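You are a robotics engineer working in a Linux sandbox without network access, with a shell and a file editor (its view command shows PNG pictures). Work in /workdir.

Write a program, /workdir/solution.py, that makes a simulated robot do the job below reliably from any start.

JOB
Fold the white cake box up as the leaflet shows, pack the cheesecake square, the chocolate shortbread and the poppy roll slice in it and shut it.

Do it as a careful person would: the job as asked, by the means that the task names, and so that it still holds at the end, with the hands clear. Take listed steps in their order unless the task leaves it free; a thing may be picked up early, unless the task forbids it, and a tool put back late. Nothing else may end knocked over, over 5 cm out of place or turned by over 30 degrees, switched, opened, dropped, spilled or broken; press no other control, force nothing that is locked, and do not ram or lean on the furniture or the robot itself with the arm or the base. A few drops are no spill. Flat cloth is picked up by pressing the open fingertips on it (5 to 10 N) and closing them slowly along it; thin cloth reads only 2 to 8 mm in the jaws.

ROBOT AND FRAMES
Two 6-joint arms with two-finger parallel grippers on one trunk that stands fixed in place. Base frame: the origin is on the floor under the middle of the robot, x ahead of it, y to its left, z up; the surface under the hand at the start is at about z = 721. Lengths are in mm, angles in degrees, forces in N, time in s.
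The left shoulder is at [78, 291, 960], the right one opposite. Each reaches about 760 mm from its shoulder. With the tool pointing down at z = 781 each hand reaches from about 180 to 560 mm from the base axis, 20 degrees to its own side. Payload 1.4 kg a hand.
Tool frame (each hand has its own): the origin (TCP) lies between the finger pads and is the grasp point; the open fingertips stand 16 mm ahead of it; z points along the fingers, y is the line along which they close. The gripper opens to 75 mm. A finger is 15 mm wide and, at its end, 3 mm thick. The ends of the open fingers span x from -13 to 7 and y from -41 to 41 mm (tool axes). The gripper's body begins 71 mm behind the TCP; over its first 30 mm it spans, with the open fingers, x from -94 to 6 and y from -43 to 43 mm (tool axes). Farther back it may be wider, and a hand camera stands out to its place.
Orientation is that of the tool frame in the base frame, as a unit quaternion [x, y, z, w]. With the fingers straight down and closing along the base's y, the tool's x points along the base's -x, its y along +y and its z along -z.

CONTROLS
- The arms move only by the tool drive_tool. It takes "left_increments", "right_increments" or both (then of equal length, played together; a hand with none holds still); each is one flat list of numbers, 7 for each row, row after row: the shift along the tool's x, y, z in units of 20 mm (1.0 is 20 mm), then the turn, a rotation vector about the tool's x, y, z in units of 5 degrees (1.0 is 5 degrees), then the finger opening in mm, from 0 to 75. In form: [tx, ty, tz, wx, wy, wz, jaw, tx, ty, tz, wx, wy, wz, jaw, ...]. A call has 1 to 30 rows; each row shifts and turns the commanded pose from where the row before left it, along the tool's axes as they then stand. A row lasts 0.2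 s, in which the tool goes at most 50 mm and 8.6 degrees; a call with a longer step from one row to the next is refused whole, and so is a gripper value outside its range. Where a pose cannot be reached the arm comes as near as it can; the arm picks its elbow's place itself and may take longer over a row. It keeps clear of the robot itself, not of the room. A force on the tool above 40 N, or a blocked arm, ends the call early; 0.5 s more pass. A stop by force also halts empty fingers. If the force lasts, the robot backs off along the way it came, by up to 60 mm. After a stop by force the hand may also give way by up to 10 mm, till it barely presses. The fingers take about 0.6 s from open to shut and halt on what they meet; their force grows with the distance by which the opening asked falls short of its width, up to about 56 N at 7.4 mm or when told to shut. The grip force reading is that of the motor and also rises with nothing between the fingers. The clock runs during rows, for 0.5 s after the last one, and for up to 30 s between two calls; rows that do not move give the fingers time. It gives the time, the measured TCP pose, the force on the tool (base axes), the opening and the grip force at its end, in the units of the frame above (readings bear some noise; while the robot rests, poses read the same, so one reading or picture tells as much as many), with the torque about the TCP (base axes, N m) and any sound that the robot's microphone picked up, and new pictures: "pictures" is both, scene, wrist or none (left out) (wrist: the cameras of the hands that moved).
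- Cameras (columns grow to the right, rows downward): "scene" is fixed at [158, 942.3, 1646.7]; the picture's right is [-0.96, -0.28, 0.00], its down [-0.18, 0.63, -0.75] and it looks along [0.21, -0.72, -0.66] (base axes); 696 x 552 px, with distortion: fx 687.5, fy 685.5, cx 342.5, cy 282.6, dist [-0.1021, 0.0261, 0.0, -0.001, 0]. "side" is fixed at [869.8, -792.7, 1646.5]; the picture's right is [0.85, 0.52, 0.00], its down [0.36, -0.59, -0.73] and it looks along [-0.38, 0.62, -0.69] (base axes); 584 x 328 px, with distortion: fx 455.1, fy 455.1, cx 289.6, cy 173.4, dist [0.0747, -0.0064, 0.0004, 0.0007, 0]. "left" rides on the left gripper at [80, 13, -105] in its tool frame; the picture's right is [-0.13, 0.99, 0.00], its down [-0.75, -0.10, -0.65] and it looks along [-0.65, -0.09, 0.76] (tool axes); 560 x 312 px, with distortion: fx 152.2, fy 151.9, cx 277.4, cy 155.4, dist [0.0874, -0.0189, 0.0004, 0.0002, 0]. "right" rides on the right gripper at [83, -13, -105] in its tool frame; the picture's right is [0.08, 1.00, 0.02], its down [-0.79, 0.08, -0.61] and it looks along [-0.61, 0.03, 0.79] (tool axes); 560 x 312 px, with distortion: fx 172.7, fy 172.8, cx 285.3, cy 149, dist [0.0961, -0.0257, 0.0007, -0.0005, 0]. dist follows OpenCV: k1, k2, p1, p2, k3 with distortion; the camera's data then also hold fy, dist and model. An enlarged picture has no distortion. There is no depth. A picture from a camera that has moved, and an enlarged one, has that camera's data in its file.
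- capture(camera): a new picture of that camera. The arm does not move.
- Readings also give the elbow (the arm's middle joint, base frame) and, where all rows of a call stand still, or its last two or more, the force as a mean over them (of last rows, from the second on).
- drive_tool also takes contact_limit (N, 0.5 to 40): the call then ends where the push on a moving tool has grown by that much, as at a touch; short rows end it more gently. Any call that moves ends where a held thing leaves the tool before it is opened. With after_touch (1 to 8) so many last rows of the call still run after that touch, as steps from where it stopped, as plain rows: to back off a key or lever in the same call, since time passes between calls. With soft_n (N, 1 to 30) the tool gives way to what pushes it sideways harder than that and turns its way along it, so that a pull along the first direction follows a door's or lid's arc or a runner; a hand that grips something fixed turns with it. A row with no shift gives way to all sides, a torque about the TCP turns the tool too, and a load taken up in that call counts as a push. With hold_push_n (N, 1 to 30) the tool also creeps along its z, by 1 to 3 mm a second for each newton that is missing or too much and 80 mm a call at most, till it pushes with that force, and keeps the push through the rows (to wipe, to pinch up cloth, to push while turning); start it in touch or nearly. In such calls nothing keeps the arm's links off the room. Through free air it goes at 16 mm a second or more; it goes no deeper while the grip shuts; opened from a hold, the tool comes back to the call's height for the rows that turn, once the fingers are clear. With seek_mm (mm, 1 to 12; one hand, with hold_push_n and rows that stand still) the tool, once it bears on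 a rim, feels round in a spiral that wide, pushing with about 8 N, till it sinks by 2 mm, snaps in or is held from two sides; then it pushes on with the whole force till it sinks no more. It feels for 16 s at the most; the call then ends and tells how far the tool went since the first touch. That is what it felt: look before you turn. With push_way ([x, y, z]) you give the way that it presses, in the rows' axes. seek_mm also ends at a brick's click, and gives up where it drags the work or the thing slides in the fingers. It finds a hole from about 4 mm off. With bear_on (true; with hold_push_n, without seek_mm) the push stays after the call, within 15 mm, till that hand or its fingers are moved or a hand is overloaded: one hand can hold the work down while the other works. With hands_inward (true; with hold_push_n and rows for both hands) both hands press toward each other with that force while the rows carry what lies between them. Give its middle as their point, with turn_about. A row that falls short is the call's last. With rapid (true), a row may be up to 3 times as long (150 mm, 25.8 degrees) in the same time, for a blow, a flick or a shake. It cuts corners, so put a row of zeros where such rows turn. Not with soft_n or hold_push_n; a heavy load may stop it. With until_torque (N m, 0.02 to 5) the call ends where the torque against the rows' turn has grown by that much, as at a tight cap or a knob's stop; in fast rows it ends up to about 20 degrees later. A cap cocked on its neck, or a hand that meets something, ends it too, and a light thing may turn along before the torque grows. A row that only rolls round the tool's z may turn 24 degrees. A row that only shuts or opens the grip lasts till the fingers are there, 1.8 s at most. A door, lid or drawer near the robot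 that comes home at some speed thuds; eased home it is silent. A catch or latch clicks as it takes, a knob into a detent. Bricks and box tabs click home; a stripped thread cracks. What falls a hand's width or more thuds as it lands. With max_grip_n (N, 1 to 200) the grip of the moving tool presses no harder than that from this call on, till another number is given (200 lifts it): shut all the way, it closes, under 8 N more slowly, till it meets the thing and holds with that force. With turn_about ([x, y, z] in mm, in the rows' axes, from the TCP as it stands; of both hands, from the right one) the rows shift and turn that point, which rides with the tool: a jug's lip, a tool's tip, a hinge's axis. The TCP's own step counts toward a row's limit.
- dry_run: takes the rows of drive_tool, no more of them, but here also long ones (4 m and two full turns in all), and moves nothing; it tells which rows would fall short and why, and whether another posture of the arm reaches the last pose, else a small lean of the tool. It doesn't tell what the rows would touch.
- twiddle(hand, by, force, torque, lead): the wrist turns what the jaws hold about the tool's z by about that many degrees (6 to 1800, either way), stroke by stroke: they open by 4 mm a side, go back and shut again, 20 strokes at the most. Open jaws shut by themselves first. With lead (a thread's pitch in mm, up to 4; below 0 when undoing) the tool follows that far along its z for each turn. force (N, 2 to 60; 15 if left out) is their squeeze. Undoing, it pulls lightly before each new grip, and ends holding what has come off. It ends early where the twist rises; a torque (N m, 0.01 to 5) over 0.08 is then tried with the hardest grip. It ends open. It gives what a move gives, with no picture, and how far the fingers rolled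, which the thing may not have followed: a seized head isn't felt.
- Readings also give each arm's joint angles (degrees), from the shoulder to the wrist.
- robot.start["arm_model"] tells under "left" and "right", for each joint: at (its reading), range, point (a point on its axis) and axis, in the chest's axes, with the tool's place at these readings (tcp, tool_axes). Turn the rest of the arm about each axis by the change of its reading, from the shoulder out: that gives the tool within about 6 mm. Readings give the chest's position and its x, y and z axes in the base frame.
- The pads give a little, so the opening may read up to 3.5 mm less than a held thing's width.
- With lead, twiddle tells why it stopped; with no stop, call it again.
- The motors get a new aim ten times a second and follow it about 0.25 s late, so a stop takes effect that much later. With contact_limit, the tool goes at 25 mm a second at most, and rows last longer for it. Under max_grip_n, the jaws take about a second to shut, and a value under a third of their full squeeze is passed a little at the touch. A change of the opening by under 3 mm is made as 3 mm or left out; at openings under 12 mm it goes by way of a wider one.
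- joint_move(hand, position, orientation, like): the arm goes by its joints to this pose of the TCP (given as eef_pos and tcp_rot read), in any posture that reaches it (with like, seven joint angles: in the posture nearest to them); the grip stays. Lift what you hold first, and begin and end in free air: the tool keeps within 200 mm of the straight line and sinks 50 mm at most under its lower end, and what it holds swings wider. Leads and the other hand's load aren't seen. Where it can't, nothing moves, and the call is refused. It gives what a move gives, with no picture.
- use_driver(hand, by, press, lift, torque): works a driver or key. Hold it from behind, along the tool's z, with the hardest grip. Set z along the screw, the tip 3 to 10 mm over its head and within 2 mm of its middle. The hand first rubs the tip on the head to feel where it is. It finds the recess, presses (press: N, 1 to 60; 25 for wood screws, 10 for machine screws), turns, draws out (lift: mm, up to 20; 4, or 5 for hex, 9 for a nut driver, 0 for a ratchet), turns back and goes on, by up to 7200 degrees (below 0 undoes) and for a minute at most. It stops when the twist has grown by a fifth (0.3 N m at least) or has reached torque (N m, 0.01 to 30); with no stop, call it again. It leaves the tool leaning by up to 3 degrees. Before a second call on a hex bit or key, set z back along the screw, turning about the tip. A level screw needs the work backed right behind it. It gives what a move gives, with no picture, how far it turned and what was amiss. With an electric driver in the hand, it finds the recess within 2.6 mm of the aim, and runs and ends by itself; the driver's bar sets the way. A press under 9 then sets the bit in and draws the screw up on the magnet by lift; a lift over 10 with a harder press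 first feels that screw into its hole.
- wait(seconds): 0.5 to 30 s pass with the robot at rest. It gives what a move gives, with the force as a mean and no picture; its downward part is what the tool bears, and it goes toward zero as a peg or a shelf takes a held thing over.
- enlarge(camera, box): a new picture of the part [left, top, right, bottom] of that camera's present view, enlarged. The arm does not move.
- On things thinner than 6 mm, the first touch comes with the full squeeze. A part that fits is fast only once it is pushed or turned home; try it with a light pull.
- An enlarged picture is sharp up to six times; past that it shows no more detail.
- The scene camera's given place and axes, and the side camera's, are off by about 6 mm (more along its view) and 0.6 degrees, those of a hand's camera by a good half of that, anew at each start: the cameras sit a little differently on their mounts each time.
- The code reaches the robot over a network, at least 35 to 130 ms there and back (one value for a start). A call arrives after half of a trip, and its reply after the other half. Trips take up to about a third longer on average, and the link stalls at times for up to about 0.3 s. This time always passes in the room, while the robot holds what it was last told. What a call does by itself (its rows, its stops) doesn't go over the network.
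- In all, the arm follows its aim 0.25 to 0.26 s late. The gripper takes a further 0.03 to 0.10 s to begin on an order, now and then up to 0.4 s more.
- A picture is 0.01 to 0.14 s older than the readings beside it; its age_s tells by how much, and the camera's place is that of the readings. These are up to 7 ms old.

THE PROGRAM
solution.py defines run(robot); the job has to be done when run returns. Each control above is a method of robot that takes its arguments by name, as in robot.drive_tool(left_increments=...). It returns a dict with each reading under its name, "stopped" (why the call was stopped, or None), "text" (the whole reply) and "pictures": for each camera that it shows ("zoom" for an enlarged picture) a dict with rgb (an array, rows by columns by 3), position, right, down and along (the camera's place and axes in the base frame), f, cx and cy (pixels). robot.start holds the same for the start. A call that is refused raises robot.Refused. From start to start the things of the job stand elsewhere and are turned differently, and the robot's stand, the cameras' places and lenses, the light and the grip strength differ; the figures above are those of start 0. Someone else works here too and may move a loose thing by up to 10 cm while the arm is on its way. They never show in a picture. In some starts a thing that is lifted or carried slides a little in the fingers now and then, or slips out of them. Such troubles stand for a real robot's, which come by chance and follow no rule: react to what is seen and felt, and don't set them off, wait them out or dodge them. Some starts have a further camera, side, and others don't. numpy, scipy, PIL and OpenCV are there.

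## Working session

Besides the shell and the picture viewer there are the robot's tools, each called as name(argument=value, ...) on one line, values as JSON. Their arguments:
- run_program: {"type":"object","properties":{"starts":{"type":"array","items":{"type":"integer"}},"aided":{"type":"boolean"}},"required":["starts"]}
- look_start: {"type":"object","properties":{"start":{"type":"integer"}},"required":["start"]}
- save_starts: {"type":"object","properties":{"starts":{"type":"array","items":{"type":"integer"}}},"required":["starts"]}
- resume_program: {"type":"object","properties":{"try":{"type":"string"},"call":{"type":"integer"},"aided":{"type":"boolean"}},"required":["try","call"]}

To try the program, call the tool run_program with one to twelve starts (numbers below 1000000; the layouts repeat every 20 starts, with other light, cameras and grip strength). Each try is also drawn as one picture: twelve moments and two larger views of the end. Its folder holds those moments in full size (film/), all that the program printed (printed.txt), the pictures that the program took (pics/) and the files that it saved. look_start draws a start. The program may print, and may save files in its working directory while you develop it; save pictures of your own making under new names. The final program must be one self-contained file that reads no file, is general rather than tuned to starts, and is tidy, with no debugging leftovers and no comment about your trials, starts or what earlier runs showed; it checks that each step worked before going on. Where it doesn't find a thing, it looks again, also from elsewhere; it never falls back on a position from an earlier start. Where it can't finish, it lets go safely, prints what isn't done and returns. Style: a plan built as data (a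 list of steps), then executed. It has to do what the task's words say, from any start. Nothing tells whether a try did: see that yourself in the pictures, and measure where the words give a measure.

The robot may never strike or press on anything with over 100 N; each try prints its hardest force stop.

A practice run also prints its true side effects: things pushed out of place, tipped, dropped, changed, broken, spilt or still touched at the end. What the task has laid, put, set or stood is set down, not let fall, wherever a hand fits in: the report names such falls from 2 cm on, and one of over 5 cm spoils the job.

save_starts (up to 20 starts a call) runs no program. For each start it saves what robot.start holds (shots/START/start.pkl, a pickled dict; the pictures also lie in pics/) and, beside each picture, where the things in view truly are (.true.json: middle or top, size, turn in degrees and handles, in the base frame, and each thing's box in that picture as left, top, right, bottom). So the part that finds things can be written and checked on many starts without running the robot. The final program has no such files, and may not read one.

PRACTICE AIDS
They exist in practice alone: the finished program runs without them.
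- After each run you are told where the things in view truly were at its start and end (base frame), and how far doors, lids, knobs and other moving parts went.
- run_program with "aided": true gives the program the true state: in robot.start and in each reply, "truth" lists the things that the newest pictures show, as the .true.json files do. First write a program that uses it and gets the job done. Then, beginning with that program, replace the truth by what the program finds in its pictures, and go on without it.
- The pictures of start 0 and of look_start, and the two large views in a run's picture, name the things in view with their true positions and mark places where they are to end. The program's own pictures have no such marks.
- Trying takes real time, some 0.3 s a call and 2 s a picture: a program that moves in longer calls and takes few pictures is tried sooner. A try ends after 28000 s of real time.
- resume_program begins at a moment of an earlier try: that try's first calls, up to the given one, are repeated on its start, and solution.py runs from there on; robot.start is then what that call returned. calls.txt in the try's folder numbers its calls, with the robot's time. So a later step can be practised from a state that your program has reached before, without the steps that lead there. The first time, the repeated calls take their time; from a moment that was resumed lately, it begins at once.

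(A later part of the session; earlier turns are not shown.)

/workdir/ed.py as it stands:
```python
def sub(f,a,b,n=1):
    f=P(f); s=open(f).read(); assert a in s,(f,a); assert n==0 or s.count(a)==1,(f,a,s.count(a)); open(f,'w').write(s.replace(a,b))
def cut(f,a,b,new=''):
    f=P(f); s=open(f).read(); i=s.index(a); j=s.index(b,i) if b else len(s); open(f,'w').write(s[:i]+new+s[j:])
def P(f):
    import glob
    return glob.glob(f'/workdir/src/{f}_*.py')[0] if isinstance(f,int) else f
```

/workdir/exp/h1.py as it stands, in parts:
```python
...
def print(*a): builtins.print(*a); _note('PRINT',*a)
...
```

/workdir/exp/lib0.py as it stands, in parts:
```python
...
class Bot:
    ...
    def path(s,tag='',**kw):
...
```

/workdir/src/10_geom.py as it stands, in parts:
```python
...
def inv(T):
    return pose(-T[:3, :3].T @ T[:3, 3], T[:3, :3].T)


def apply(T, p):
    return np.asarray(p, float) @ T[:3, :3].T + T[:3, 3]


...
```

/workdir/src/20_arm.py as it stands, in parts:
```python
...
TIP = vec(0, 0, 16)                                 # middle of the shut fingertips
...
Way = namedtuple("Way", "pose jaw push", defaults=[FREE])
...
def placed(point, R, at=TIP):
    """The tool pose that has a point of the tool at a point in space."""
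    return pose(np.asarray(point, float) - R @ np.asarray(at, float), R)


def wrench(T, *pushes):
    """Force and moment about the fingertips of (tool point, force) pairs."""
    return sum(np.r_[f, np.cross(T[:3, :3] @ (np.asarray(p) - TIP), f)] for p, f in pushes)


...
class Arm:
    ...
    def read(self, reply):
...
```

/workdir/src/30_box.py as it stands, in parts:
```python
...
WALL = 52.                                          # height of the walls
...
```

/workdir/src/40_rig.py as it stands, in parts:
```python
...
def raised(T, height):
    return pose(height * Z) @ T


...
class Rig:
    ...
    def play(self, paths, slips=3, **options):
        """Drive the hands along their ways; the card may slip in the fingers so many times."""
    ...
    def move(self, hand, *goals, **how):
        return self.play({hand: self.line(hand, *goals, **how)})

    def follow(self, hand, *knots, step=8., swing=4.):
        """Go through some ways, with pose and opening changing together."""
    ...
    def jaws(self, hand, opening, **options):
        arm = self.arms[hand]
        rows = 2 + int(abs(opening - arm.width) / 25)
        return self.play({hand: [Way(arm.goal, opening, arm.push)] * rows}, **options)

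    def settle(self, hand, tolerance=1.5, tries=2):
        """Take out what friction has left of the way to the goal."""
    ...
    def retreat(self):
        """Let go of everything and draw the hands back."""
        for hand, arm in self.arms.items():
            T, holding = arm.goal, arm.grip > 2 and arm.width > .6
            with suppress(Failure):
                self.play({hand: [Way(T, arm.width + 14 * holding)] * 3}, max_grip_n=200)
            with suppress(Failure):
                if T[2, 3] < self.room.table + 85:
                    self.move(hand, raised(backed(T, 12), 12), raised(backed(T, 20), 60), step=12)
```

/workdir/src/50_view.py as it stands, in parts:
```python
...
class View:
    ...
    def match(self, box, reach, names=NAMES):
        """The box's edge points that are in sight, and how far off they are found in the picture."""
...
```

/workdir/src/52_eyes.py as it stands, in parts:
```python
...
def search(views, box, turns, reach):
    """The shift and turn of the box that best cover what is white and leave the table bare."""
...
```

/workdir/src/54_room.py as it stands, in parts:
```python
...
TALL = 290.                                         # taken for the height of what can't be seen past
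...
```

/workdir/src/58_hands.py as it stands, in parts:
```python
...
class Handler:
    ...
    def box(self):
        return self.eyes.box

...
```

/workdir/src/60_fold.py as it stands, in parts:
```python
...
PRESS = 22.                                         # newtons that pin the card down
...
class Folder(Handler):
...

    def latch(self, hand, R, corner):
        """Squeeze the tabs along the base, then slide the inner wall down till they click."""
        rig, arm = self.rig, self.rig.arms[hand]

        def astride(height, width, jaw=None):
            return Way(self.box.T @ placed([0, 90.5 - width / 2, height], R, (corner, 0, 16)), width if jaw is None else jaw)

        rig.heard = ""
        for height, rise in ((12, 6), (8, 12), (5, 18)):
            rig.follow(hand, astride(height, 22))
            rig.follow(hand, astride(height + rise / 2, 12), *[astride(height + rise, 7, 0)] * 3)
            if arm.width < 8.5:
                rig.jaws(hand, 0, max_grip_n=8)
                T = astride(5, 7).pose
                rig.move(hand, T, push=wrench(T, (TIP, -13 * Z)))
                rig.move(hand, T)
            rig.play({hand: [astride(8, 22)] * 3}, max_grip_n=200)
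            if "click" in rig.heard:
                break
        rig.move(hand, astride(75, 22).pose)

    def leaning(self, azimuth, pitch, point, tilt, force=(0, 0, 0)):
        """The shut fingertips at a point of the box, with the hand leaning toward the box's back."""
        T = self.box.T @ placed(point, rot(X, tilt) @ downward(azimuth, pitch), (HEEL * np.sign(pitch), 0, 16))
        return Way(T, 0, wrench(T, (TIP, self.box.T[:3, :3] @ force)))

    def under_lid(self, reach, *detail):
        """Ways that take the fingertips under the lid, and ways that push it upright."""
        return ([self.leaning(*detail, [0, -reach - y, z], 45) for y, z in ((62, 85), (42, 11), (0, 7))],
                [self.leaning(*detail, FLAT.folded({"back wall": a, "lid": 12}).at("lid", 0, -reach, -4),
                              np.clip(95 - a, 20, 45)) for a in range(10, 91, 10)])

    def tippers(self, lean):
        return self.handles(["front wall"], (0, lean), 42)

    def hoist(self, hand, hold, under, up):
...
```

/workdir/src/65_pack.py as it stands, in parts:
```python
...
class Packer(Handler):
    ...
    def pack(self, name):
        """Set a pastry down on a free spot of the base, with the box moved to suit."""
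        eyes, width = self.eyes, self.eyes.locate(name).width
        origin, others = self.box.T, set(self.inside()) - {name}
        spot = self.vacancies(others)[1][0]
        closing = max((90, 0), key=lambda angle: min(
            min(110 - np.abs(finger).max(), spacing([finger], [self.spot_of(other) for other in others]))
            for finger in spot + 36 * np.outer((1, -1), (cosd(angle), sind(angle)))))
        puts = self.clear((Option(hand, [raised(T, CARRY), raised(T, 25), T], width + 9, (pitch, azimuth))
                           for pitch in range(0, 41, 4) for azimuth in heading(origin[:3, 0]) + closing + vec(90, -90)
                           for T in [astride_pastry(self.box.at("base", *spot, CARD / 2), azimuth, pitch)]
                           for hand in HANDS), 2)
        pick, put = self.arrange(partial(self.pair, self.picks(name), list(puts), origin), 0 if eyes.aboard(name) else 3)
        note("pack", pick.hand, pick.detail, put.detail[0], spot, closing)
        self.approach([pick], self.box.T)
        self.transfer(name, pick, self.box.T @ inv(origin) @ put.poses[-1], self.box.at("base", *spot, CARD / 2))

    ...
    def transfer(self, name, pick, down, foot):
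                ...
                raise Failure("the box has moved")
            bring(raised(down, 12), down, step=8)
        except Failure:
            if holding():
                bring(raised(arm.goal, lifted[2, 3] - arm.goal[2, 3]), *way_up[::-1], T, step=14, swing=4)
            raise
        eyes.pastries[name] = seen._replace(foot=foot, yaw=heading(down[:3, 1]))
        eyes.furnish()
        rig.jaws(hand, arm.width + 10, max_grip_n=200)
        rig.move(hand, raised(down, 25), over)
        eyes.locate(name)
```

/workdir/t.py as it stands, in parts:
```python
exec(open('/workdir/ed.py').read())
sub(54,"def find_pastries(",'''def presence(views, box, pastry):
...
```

```bash
cd /workdir && sed -n '1,/^def prism/p' src/54_room.py; sed -n '31,60p' src/35_room.py; cat mkck3.py | cut -c1-260
```

```text
# ---------------------------------------------------------------- the table and the pastries

TALL = 290.                                         # taken for the height of what can't be seen past
PASTRIES = {"cheesecake square": 4, "chocolate shortbread": 4, "poppy roll slice": 20}     # corners; the paler first

Pastry = namedtuple("Pastry", "foot yaw width height corners")


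def footprint(points):
    """The cells of the map under a cloud of points."""
    marks = np.zeros(GROUND.shape[:2], np.uint8)
    marks[cells(points)] = 1
    return cv2.morphologyEx(marks, cv2.MORPH_CLOSE, np.ones((5, 5))) > 0


def votes(views, z):
    """For each cell at some height: how many views see table, white and baked things there."""
    return sum(view.kinds(GROUND + z * Z) * 1 for view in views)


def chart_room(views, table, covered):
    """For each cell: how far it lies from the table's near edge, and how high things may stand on it.

    Whatever stands on a cell is lower than any ray that passes over it and ends on the table,
    unless it is the flank of something tall, which may overhang."""
    blue, white, baked = votes(views, table)
    framed = sum(view.project(GROUND + table * Z)[1] * 1 for view in views)
    bare = np.uint8(blue >= np.maximum(np.clip((white + baked) / 2, 1, 3), framed / 5))
    bare = cv2.morphologyEx(bare, cv2.MORPH_OPEN, disc(2))
    patches = cv2.connectedComponents(cv2.morphologyEx(bare | covered, cv2.MORPH_CLOSE, disc(2)))[1]
    clear = patches == np.median(patches[covered])
    seen = clear & (bare > 0)
    front = GROUND[seen.argmax(0), np.arange(seen.shape[1])][seen.any(0)]
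    pairs = np.random.default_rng(0).choice(front, (200, 2))
    origin, inward = max(((a, unit(np.cross(b - a, Z))) for a, b in pairs if b[1] > a[1]),
                         key=lambda line: (np.abs((front - line[0]) @ line[1]) < 5).sum())
    depth, along = (GROUND - origin) @ inward, GROUND @ np.cross(Z, inward)
    ends = np.percentile(along[seen & (np.abs(depth - 90) < 80)], (.3, 99.7))
    beyond = np.abs(along - np.clip(along, *ends))
    heights = np.full(bare.shape, TALL, np.float32)
    for height in (110, 80, 55, 35, 20, 10):
        heights[votes(views, table + height)[0] >= 2] = height
    under_arms = (from_shelf(GROUND + SHELF[0][2] * Z) < 70) & (white + baked < 4)
    heights[clear | under_arms | (depth < 12)] = 0
    heights = cv2.medianBlur(cv2.morphologyEx(heights, cv2.MORPH_OPEN, disc(2)), 5)
    sideways = cv2.line(0 * disc(45), *np.int32(np.rint(45 + np.outer((45, -45), inward[:2] * (1, -1)))).tolist(), 1)
    overhung = cv2.dilate(cv2.morphologyEx(np.uint8(heights == TALL), cv2.MORPH_OPEN, disc(8)), sideways)
    heights[(overhung > 0) & (heights > 0)] = TALL
    return depth, np.where((beyond > 8) & ~covered, np.clip(beyond - 50, 55, TALL), heights)


def prism(pastry):
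def from_body(arm, q, jaw):
    """An arm's distance from the robot's body as the robot reckons it, by its readings; q may be a stack."""
    p, r = arm.balls(q - np.radians(arm.errors[:6]), jaw)
    hand = FINGERS + len(HAND_BALLS)
    return np.minimum((from_shelf(p) - r)[..., :-UPPER_ARM].min(-1), (p[..., 0] - r - CHEST)[..., :hand].min(-1))


class Room:
    """The table's height, each cell's distance from its near edge, and what stands on it."""

    def __init__(self, table, depth=GROUND[..., 0], heights=None):
        self.table, self.depth = table, depth
        self.distances = np.full((1, 1, 1), 99.) if heights is None else distance_transform_edt(
            LEVELS >= heights[..., None], (CELL, CELL, LEVELS[1]))

    def from_things(self, points):
        index = (points - GROUND[0, 0] - self.table * Z) / (CELL, CELL, LEVELS[1])
        return map_coordinates(self.distances, np.moveaxis(index, -1, 0), order=1, mode="nearest")
from off import *
import os
RUNS={n:f'049_start{20+n}' for n in range(12)}; RUNS.update({13:'050_start33',15:'056_start35',17:'056_start37',19:'056_start39'}); RUNS.update({n%20:f'057_start{n}' for n in (42,45,49,54,56,58)})
for a in sys.argv[1:]: RUNS={int(a.split('start')[1])%20:a for a in sys.argv[1:]}
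def one(n):
  try:
    d=load('runs/'+RUNS[n],True,0); looks=getattr(d,'looks',None); n0=looks[0][0][0] if looks else len(d.raw); S=[d.view(i) for i in range(n0)]
    ck=pickle.loads(zlib.decompress(open(f'ck/{n}','rb').read()))
    if getattr(d,'cks',None):
        ck=next(x for k in sorted(d.cks) for x in [pickle.loads(zlib.decompress(d.cks[k]))] if x['box']); ck.update(stage=1,n=0)
    rig,eyes=restore(n,zlib.compress(pickle.dumps(ck)))
    eyes.chart(S,fit(S,Box(ck['box'][0]),{},(18,12,8,5,3,2),list(d.arms.values()))[0])
    ck.update(heights=eyes.heights,depth=np.float16(rig.room.depth),pastries={k:tuple(p) for k,p in eyes.pastries.items()}); open(f'ck/{n}','wb').write(zlib.compress(pickle.dumps(ck)))
    I=flip(topview(rig,eyes),1)[:,:340].copy(); cv2.line(I,(0,214-42),(340,214-42),(0,0,0)); cv2.putText(I,f'{n} ({len(eyes.pastries)})',(5,205),0,.6,(255,255,255),2); return I
  except Exception as e: print(n,repr(e))
from multiprocessing import Pool
cv2.setNumThreads(1)
sheet([I for I in Pool(2).map(one,sorted(RUNS)) if I is not None],4)
```

```bash
cd /workdir && python3 - <<'E'
exec(open('/workdir/ed.py').read())
sub(54,"beyond = np.abs(along - np.clip(along, *ends))","beyond = np.maximum(along - ends[1], ends[0] - along)")
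sub(54,"    heights = np.full(bare.shape, TALL, np.float32)\n","    heights = np.full(bare.shape, TALL, np.float32)\n")
sub(54,"    heights[clear | under_arms | (depth < 12)] = 0\n","    heights[clear | under_arms | (depth < 12)] = 0\n    heights[(beyond > -20) & (heights > NEXT_TABLE)] = NEXT_TABLE\n")
sub(54,"np.clip(beyond - 50, 55, TALL)","np.clip(beyond - 50, NEXT_TABLE, TALL)")
sub(54,"PASTRIES = {","NEXT_TABLE = 55.                                    # and of what adjoins the table's ends\nPASTRIES = {")
sub(65,"rig.jaws(hand, arm.width + 10, max_grip_n=200)","rig.jaws(hand, seen.width + 11, max_grip_n=200)")
sub(65,"raised(T, 25), T], width + 9,","raised(T, 25), T], width + 11,")
sub(40,"arm.width + 14 * holding","arm.width + 18 * holding")
sub('mkck3.py',"    ck=pickle.loads(zlib.decompress(open(f'ck/{n}','rb').read()))\n","    ck=os.path.exists(f'ck/{n}') and pickle.loads(zlib.decompress(open(f'ck/{n}','rb').read()))\n")
E
python3 mkck3.py 060_start80 060_start82 060_start88 060_start89 060_start90 060_start93 059_start71 059_start72 059_start74 059_start76 059_start85 057_start58; ./lg 060_start82 271 431 t | sed 's/fe[FN][-+][0-9] *//g; s/box\[[0-9,]*\]y[0-9]*t[0-9]//'| cut -c1-100 | awk 'NR>9 && NR<32 || NR>125'
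```

```text
#282 r[-90 -73 19] e[-3 -3 1] w1 g56  sN=87 fw=4 wt=2 iw=2
#283 r[-90 -71 17] e[-3 -1 -1] w1 g56  sN=88 bw=0
#284 l[1 123 71] e[1 3 -3] w56  fw=75 wt=8 iw=7
#285 r[-90 -71 17] e[-5 -1 -1] w1.2 g56 sN=92 iw=6
#286 l[1 74 27] e[1 -5 6] w27.6 sF=90 feF=92 feN=93 fw=90 wt=98 iw=38
#287 l[1 75 17] e[1 -5 5] w21.9 feN=92 wt=100 iw=54
#288 l[2 81 18] e[2 -6 0] w5.7 g34  sF=89 feF=90 feN=90 wt=72 iw=108
#289 l[1 82 19] e[1 -5 1] w6.2 g8
#290 l[2 82 3] e[2 -5 -2] w6.3 g9 wt=78 iw=102
#291 l[1 82 3] e[2 -5 -2] w6.2 g8 wt=79
#292 l[2 79 6] e[2 -0 -2] w22.2  iw=100
#293 l[2 79 6] e[2 -0 -2] w22.2
#294 l[0 82 9] e[0 -5 -11] w5.6 g56 iw=102
#295 l[-0 83 10] e[-0 -4 -10] w6.2 g9 
#296 l[0 83 4] e[0 -4 -1] w6.3 g10 wt=80 iw=101
#297 l[1 83 4] e[1 -4 -1] w6.2 g10 iw=100
#298 l[2 78 7] e[2 -1 -1] w22.2 iw=99
#299 l[1 78 6] e[1 -1 1] w22.2
#300 l[-2 82 10] e[-2 -5 -13] w5.6 g56 iw=101
#301 l[-2 83 10] e[-2 -4 -13] w6.2 g9
#302 l[-2 83 4] e[-2 -4 -1] w6.3 g9 iw=1
...CUT...
```

View /workdir/pics/m.png

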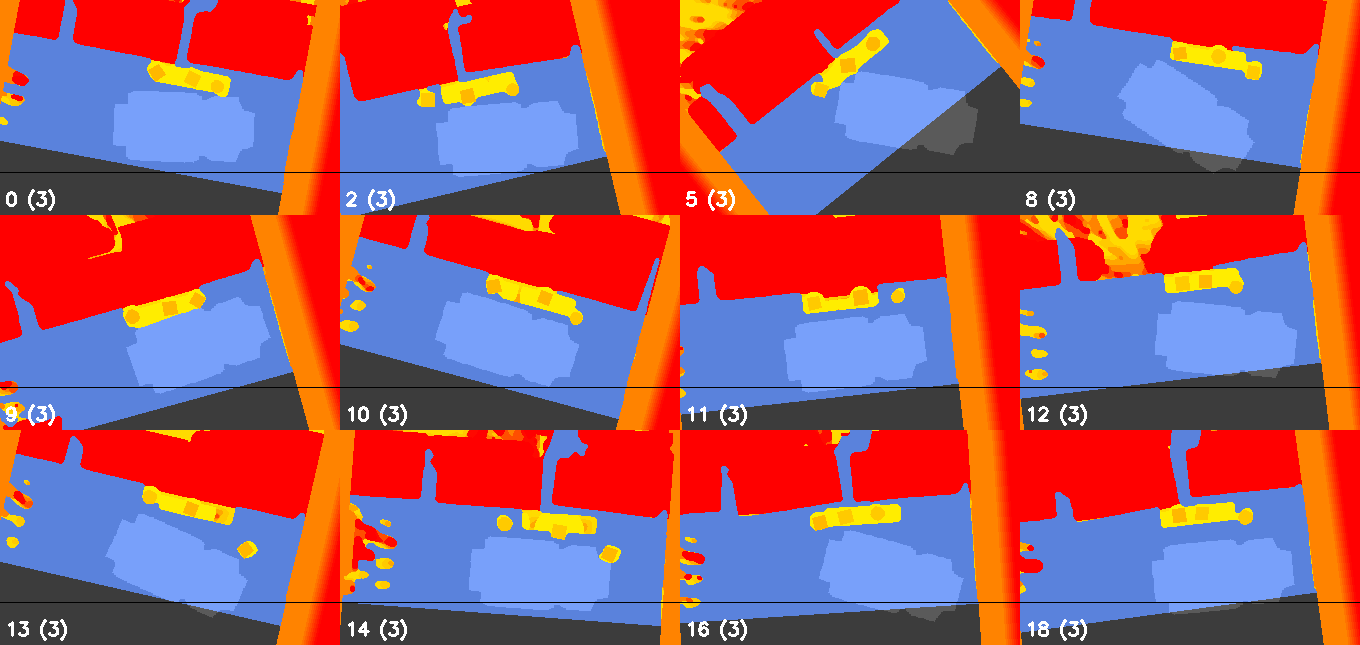

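```bash
cd /workdir && cat > latch.py <<'E'
import re,glob,sys
for f in sorted(glob.glob('/workdir/runs/%s/log.txt'%sys.argv[1])):
    cur={}
    for part in re.split(r'\n(?=#\d+ [a-z])',open(f).read()):
        o=[]; roll='roll the' in part[:20]; c=re.search(r"chosen \[\('(\w+)', (\(.*?\))\), \('\w+', \('(\w+)",part)
        for l in part.split('\n'):
            for k,v in re.findall(r'(\w+)=(-?\d+)',l.split('|')[0]): cur[k]=int(v)
            m=re.match(r'\s+#\d+ (\w)\[(\S+) (\S+) (\S+)\] e\[(\S+) (\S+) (\S+)\] w([\d.]+)',l)
            if roll and c and m and m[1]==c[1][0] and 4<float(m[8])<12: o.append(f"{cur.get('wt')}"+('' if o else f"(y{m[3]} z{m[4]})")+'!'*l.count('click'))
        if roll and c: print(f.split('/')[-2][-7:],c[1][0],c[2],c[3],*o)
E
python3 latch.py '0[56][06789]_*'
```

```text
start32 l (180, 0) near 82(y84 z23) 74 74 90!! 90
start34 l (180, 0) far 72(y85 z17) 72 88!! 88
start35 l (180, 0) near 74(y86 z17) 74 90!! 90
start37 l (180, 0) near 74(y83 z20) 74 86 86 87 87 89!! 89
start38 l (180, 0) near 72(y82 z19) 72 89!! 89
start39 l (180, 0) near 80(y81 z20) 74 74 88!! 88
start42 l (180, 15) far
start42 l (180, 15) far 115(y111 z37) 119 120 110 111
start42 l (180, 15) far
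start42 l (180, 15) far
start45 l (180, -30) near
start45 l (180, -30) near
start45 l (180, -30) near 75(y79 z23) 75 75 75 72 71 87 88 85 85 87!! 87
start54 l (180, 0) near 72(y82 z18) 72 89!! 89
start56 l (180, 0) near 74(y82 z20) 74 88!! 88
start58 l (180, -15) near 73(y81 z19) 73 88!! 88
start62 l (180, 0) near 74(y82 z18) 74 85 86 85 85 86 86 86 86 87 87
start62 l (180, 0) near 87(y84 z14)!! 87 87 87
start65 l (180, -15) near 73(y81 z21) 73 84 84 84 84 85 85 85 85 86 86
start65 l (180, -15) near 86(y85 z13) 86 88!! 88
start69 l (180, 0) near 74(y83 z17) 74 87 87 86 86 88!! 88
start71 l (180, 0) near 77(y81 z19) 77 88!! 88
start72 l (180, 0) near 74(y85 z18) 74 88!! 88
start74 l (180, 0) far 74(y81 z17) 74 88!! 88
start76 l (180, -15) near 73(y83 z22) 73 88!! 88
start85 l (180, -30) near 73(y82 z22) 73 82 84 84 84 85 86 85 85 87 87
start85 l (180, -30) near 88(y85 z14)!! 88 88 88
start80 l (180, 0) near 73(y85 z19) 73 89!! 89
start82 l (180, 0) near 72(y81 z18) 72 78 79 79 79 80 80 80 80 80 81
start82 l (180, 0) near 81(y86 z13) 81 84 84 83 83 84 84 83 83 84 84
start82 l (180, 0) near 84(y85 z13) 84 86 86 86 86 86 86 86 86 86 86
start82 l (180, 0) near 86(y85 z12) 86 88 88 87 87 88 88 87!! 87 87 87
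start88 l (180, 0) near 73(y85 z19) 73 90!! 90
start89 l (180, 15) far 72(y84 z18) 72 88!! 88
start90 l (180, -15) near 72(y83 z21) 72 89!! 89
start93 l (180, -15) near 73(y83 z17) 73 89!! 89
```

```bash
cd /workdir && python3 - <<'E'
exec(open('/workdir/ed.py').read())
cut(60,"    def latch(","    def leaning(",'''    def latch(self, hand, R, corner):
        """Squeeze the tabs along the base, slide them into their slots and press on the wall till they click."""
        rig, arm = self.rig, self.rig.arms[hand]

        def at(y, height):
            return self.box.T @ placed([0, y, height], R, (corner, 0, 16))

        def astride(height, width, jaw=None):
            return Way(at(90.5 - width / 2, height), width if jaw is None else jaw)

        def press(T, force):
            rig.move(hand, T, push=wrench(T, (TIP, -force * Z)))
            rig.move(hand, T)

        rig.heard = ""
        for height, rise in ((12, 6), (8, 12), (5, 18)):
            rig.follow(hand, astride(height, 22))
            rig.follow(hand, astride(height + rise / 2, 12), *[astride(height + rise, 7, 0)] * 3)
            doubled = arm.width < 8.5
            if doubled:
                rig.jaws(hand, 0, max_grip_n=9)
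                press(astride(5, 7).pose, 15)
            ridge = apply(inv(self.box.T) @ arm.pose, TIP)[1] - 1.5
            rig.play({hand: [astride(8, 22)] * 3}, max_grip_n=200)
            if doubled and "click" not in rig.heard:
                rig.follow(hand, astride(WALL + 14, 22), *[Way(at(ridge, WALL + z), 0) for z in (14, 14, 5)], step=14)
                rig.settle(hand, 1)
                rig.move(hand, at(ridge, WALL - 2))
                press(at(ridge, WALL), PRESS)
                rig.follow(hand, Way(at(ridge, WALL + 14), 0), *[astride(WALL + 14, 22)] * 2)
            if "click" in rig.heard:
                break
        rig.move(hand, astride(75, 22).pose)

''')
E
./mk 'calls=1400,stop="turn the far back ear in"' 060_start82 271
```

```text
(no output)
```

resume_program(try="060_start82", call=271, aided=true)

```text
start 82: the program ran to its end; ended at 470 s after 35 calls; force stops 0; side effects: none; picture: runs/061_start82/film.png
truly, at the start (base frame, mm): white cake box middle [308.0, 171.0, 714.0], turned -174.0 degrees; cheesecake square middle [480.0, 250.0, 727.0], turned 11.0 degrees; white cake box inside top [308.0, 169.0, 715.0], turned -174.0 degrees; chocolate shortbread middle [465.0, 411.0, 722.0], turned 90.0 degrees; poppy roll slice middle [507.0, 70.0, 725.0], turned -1.0 degrees; white cake box back wall middle [319.0, 55.0, 714.0], turned to -0.0 degrees (shut 90.0, open 0.0); white cake box right back ear middle [208.0, 45.0, 714.0], turned to 0.0 degrees (shut 90.0, open 0.0); white cake box lid middle [330.0, -56.0, 714.0], turned to 0.0 degrees (shut 90.0, open 0.0); white cake box right lid wing middle [228.0, -70.0, 714.0], turned to 0.0 degrees (shut 90.0, open 0.0); white cake box left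 back ear middle [430.0, 67.0, 714.0], turned to 0.0 degrees (shut 90.0, open 0.0); white cake box right side middle [196.0, 160.0, 714.0], turned to 0.0 degrees (shut 90.0, open 0.0); white cake box left lid wing middle [434.0, -50.0, 714.0], turned to 0.0 degrees (shut 90.0, open 0.0); white cake box lid flap middle [341.0, -163.0, 714.0], turned to 0.0 degrees (shut 90.0, open 0.0); white cake box wall top middle [294.0, 314.0, 714.0], turned to -0.0 degrees (shut 90.0, open 0.0); white cake box inner wall middle [291.0, 342.0, 714.0], turned to -0.0 degrees (shut 90.0, open 0.0); white cake box front wall middle [297.0, 286.0, 714.0], turned to -0.0 degrees (shut 90.0, open 0.0)
truly, at the end (base frame, mm): white cake box middle [369.0, 125.0, 714.0], turned -174.0 degrees; cheesecake square middle [485.0, 251.0, 727.0], turned 6.0 degrees; white cake box inside top [369.0, 124.0, 715.0], turned -174.0 degrees; chocolate shortbread middle [465.0, 411.0, 722.0], turned 90.0 degrees; poppy roll slice middle [507.0, 70.0, 725.0], turned -1.0 degrees; white cake box wall top middle [361.0, 212.0, 766.0], turned to 89.2 degrees (shut 90.0, open 0.0); white cake box inner wall middle [361.0, 209.0, 740.0], turned to 90.0 degrees (shut 90.0, open 0.0); white cake box front wall middle [360.0, 214.0, 740.0], turned to 89.5 degrees (shut 90.0, open 0.0); white cake box right back ear middle [296.0, 2.0, 739.0], turned to 0.5 degrees (shut 90.0, open 0.0); white cake box left front ear middle [417.0, 218.0, 740.0], turned to 89.6 degrees (shut 90.0, open 0.0); white cake box right side middle [284.0, 117.0, 740.0], turned to 91.5 degrees (shut 90.0, open 0.0); white cake box back wall middle [381.0, 10.0, 714.0], turned to -0.0 degrees (shut 90.0, open 0.0); white cake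 box left side middle [455.0, 134.0, 740.0], turned to 89.2 degrees (shut 90.0, open 0.0); white cake box right lid wing middle [290.0, -116.0, 714.0], turned to 0.4 degrees (shut 90.0, open 0.0); white cake box left back ear middle [468.0, 19.0, 739.0], turned to -3.8 degrees (shut 90.0, open 0.0); white cake box lid middle [392.0, -102.0, 714.0], turned to 0.0 degrees (shut 90.0, open 0.0)
truly, parts that move: white cake box back wall turns from 90 (shut) to 0 (open) degrees: -0 at the start, -4 to 0.2 on the way, -0 at the end; white cake box right back ear turns from 90 (shut) to 0 (open) degrees: 0 at the start, -14.2 to 0.5 on the way, 0.5 at the end; white cake box lid turns from 90 (shut) to 0 (open) degrees: 0 at the start, -0.2 to 3.3 on the way, 0 at the end; white cake box right lid wing turns from 90 (shut) to 0 (open) degrees: 0 at the start, 0 to 0.4 on the way, 0.4 at the end; white cake box left back ear turns from 90 (shut) to 0 (open) degrees: 0 at the start, -17.5 to 0 on the way, -3.8 at the end; white cake box right side turns from 90 (shut) to 0 (open) degrees: 0 at the start, 0 to 147.4 on the way, 91.5 at the end; white cake box left lid wing turns from 90 (shut) to 0 (open) degrees: 0 at the start, 0 to 0.1 on the way, 0.1 at the end; white cake box lid flap turns from 90 (shut) to 0 (open) degrees: 0 at the start, 0 to 0 on the way, 0 at the end
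```

```bash
cd /workdir && ls && wc -l src/*.py && cat mk lg
```

```text
__pycache__
cal1.py
cal2.py
ck
d.pkl
ed.py
exp
fing.py
fm.py
ident.py
ident2.py
last
latch.py
lg
log.txt
mall.py
mk
mkck.py
mkck2.py
mkck3.py
mock.py
mont.py
mos.py
off.py
old
pics
probe.pkl
rec.pkl
runs
seepics.py
shots
solution.py
src
start0
summ.py
t.py
t1.py
t2.py
t3.py
topmap.py
tr.py
   120 src/10_geom.py
   189 src/20_arm.py
   146 src/30_box.py
    48 src/35_room.py
   213 src/40_rig.py
   127 src/50_view.py
   150 src/52_eyes.py
   127 src/54_room.py
   160 src/56_look.py
   245 src/58_hands.py
   352 src/60_fold.py
   153 src/65_pack.py
    84 src/70_plan.py
  2114 total
#!/usr/bin/env python3
"""mk 'CFG dict' [run call]"""
import sys,glob,pickle,base64
s=''.join(open(f).read() for f in sorted(glob.glob('/workdir/src/*.py'))+['/workdir/exp/dbg.py','/workdir/exp/h1.py'])
ck=None
if len(sys.argv)>2: ck=base64.b64encode(pickle.load(open(glob.glob(f'/workdir/runs/{sys.argv[2]}*/d.pkl')[0],'rb'))['cks'][int(sys.argv[3])]).decode()
import os
if os.environ.get("X"): s+=open(f"/workdir/exp/{os.environ[chr(88)]}.py").read()
s+=f"CFG=dict({sys.argv[1] if len(sys.argv)>1 else ''})\nCK={ck!r}\n"; compile(s,'solution.py','exec'); open('/workdir/solution.py','w').write(s)
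#!/usr/bin/env python3
"""lg run [from_call [to_call]] : compact log"""
import sys,glob,re
a=int(sys.argv[2]) if len(sys.argv)>2 else 0; b=int(sys.argv[3]) if len(sys.argv)>3 else 9999
for p in sorted(glob.glob(f'/workdir/runs/{sys.argv[1]}*')):
    o=p[14:]; n=0
    for l in open(p+'/log.txt'):
        m=re.search(r'#(\d+)',l); n=int(m[1]) if m else n
        if (l.startswith('    #') and len(sys.argv)<5 and 'stopped' not in l) or not a<=n<=b or l.startswith('merit 12'): continue
        l=re.sub(r"cpu\d+|the | off| table|chosen|'|\.0\b|,(?= )|look",'',l.rstrip()).replace('left','L').replace('right','R')[:200]
        o+=('\n' if l.startswith(('#','    #','END')) else ' ')+re.sub(' +',' ',l.strip())
    print(o if len(o)<5000 else o[:1500]+"\n...CUT...\n"+o[-3400:])
```

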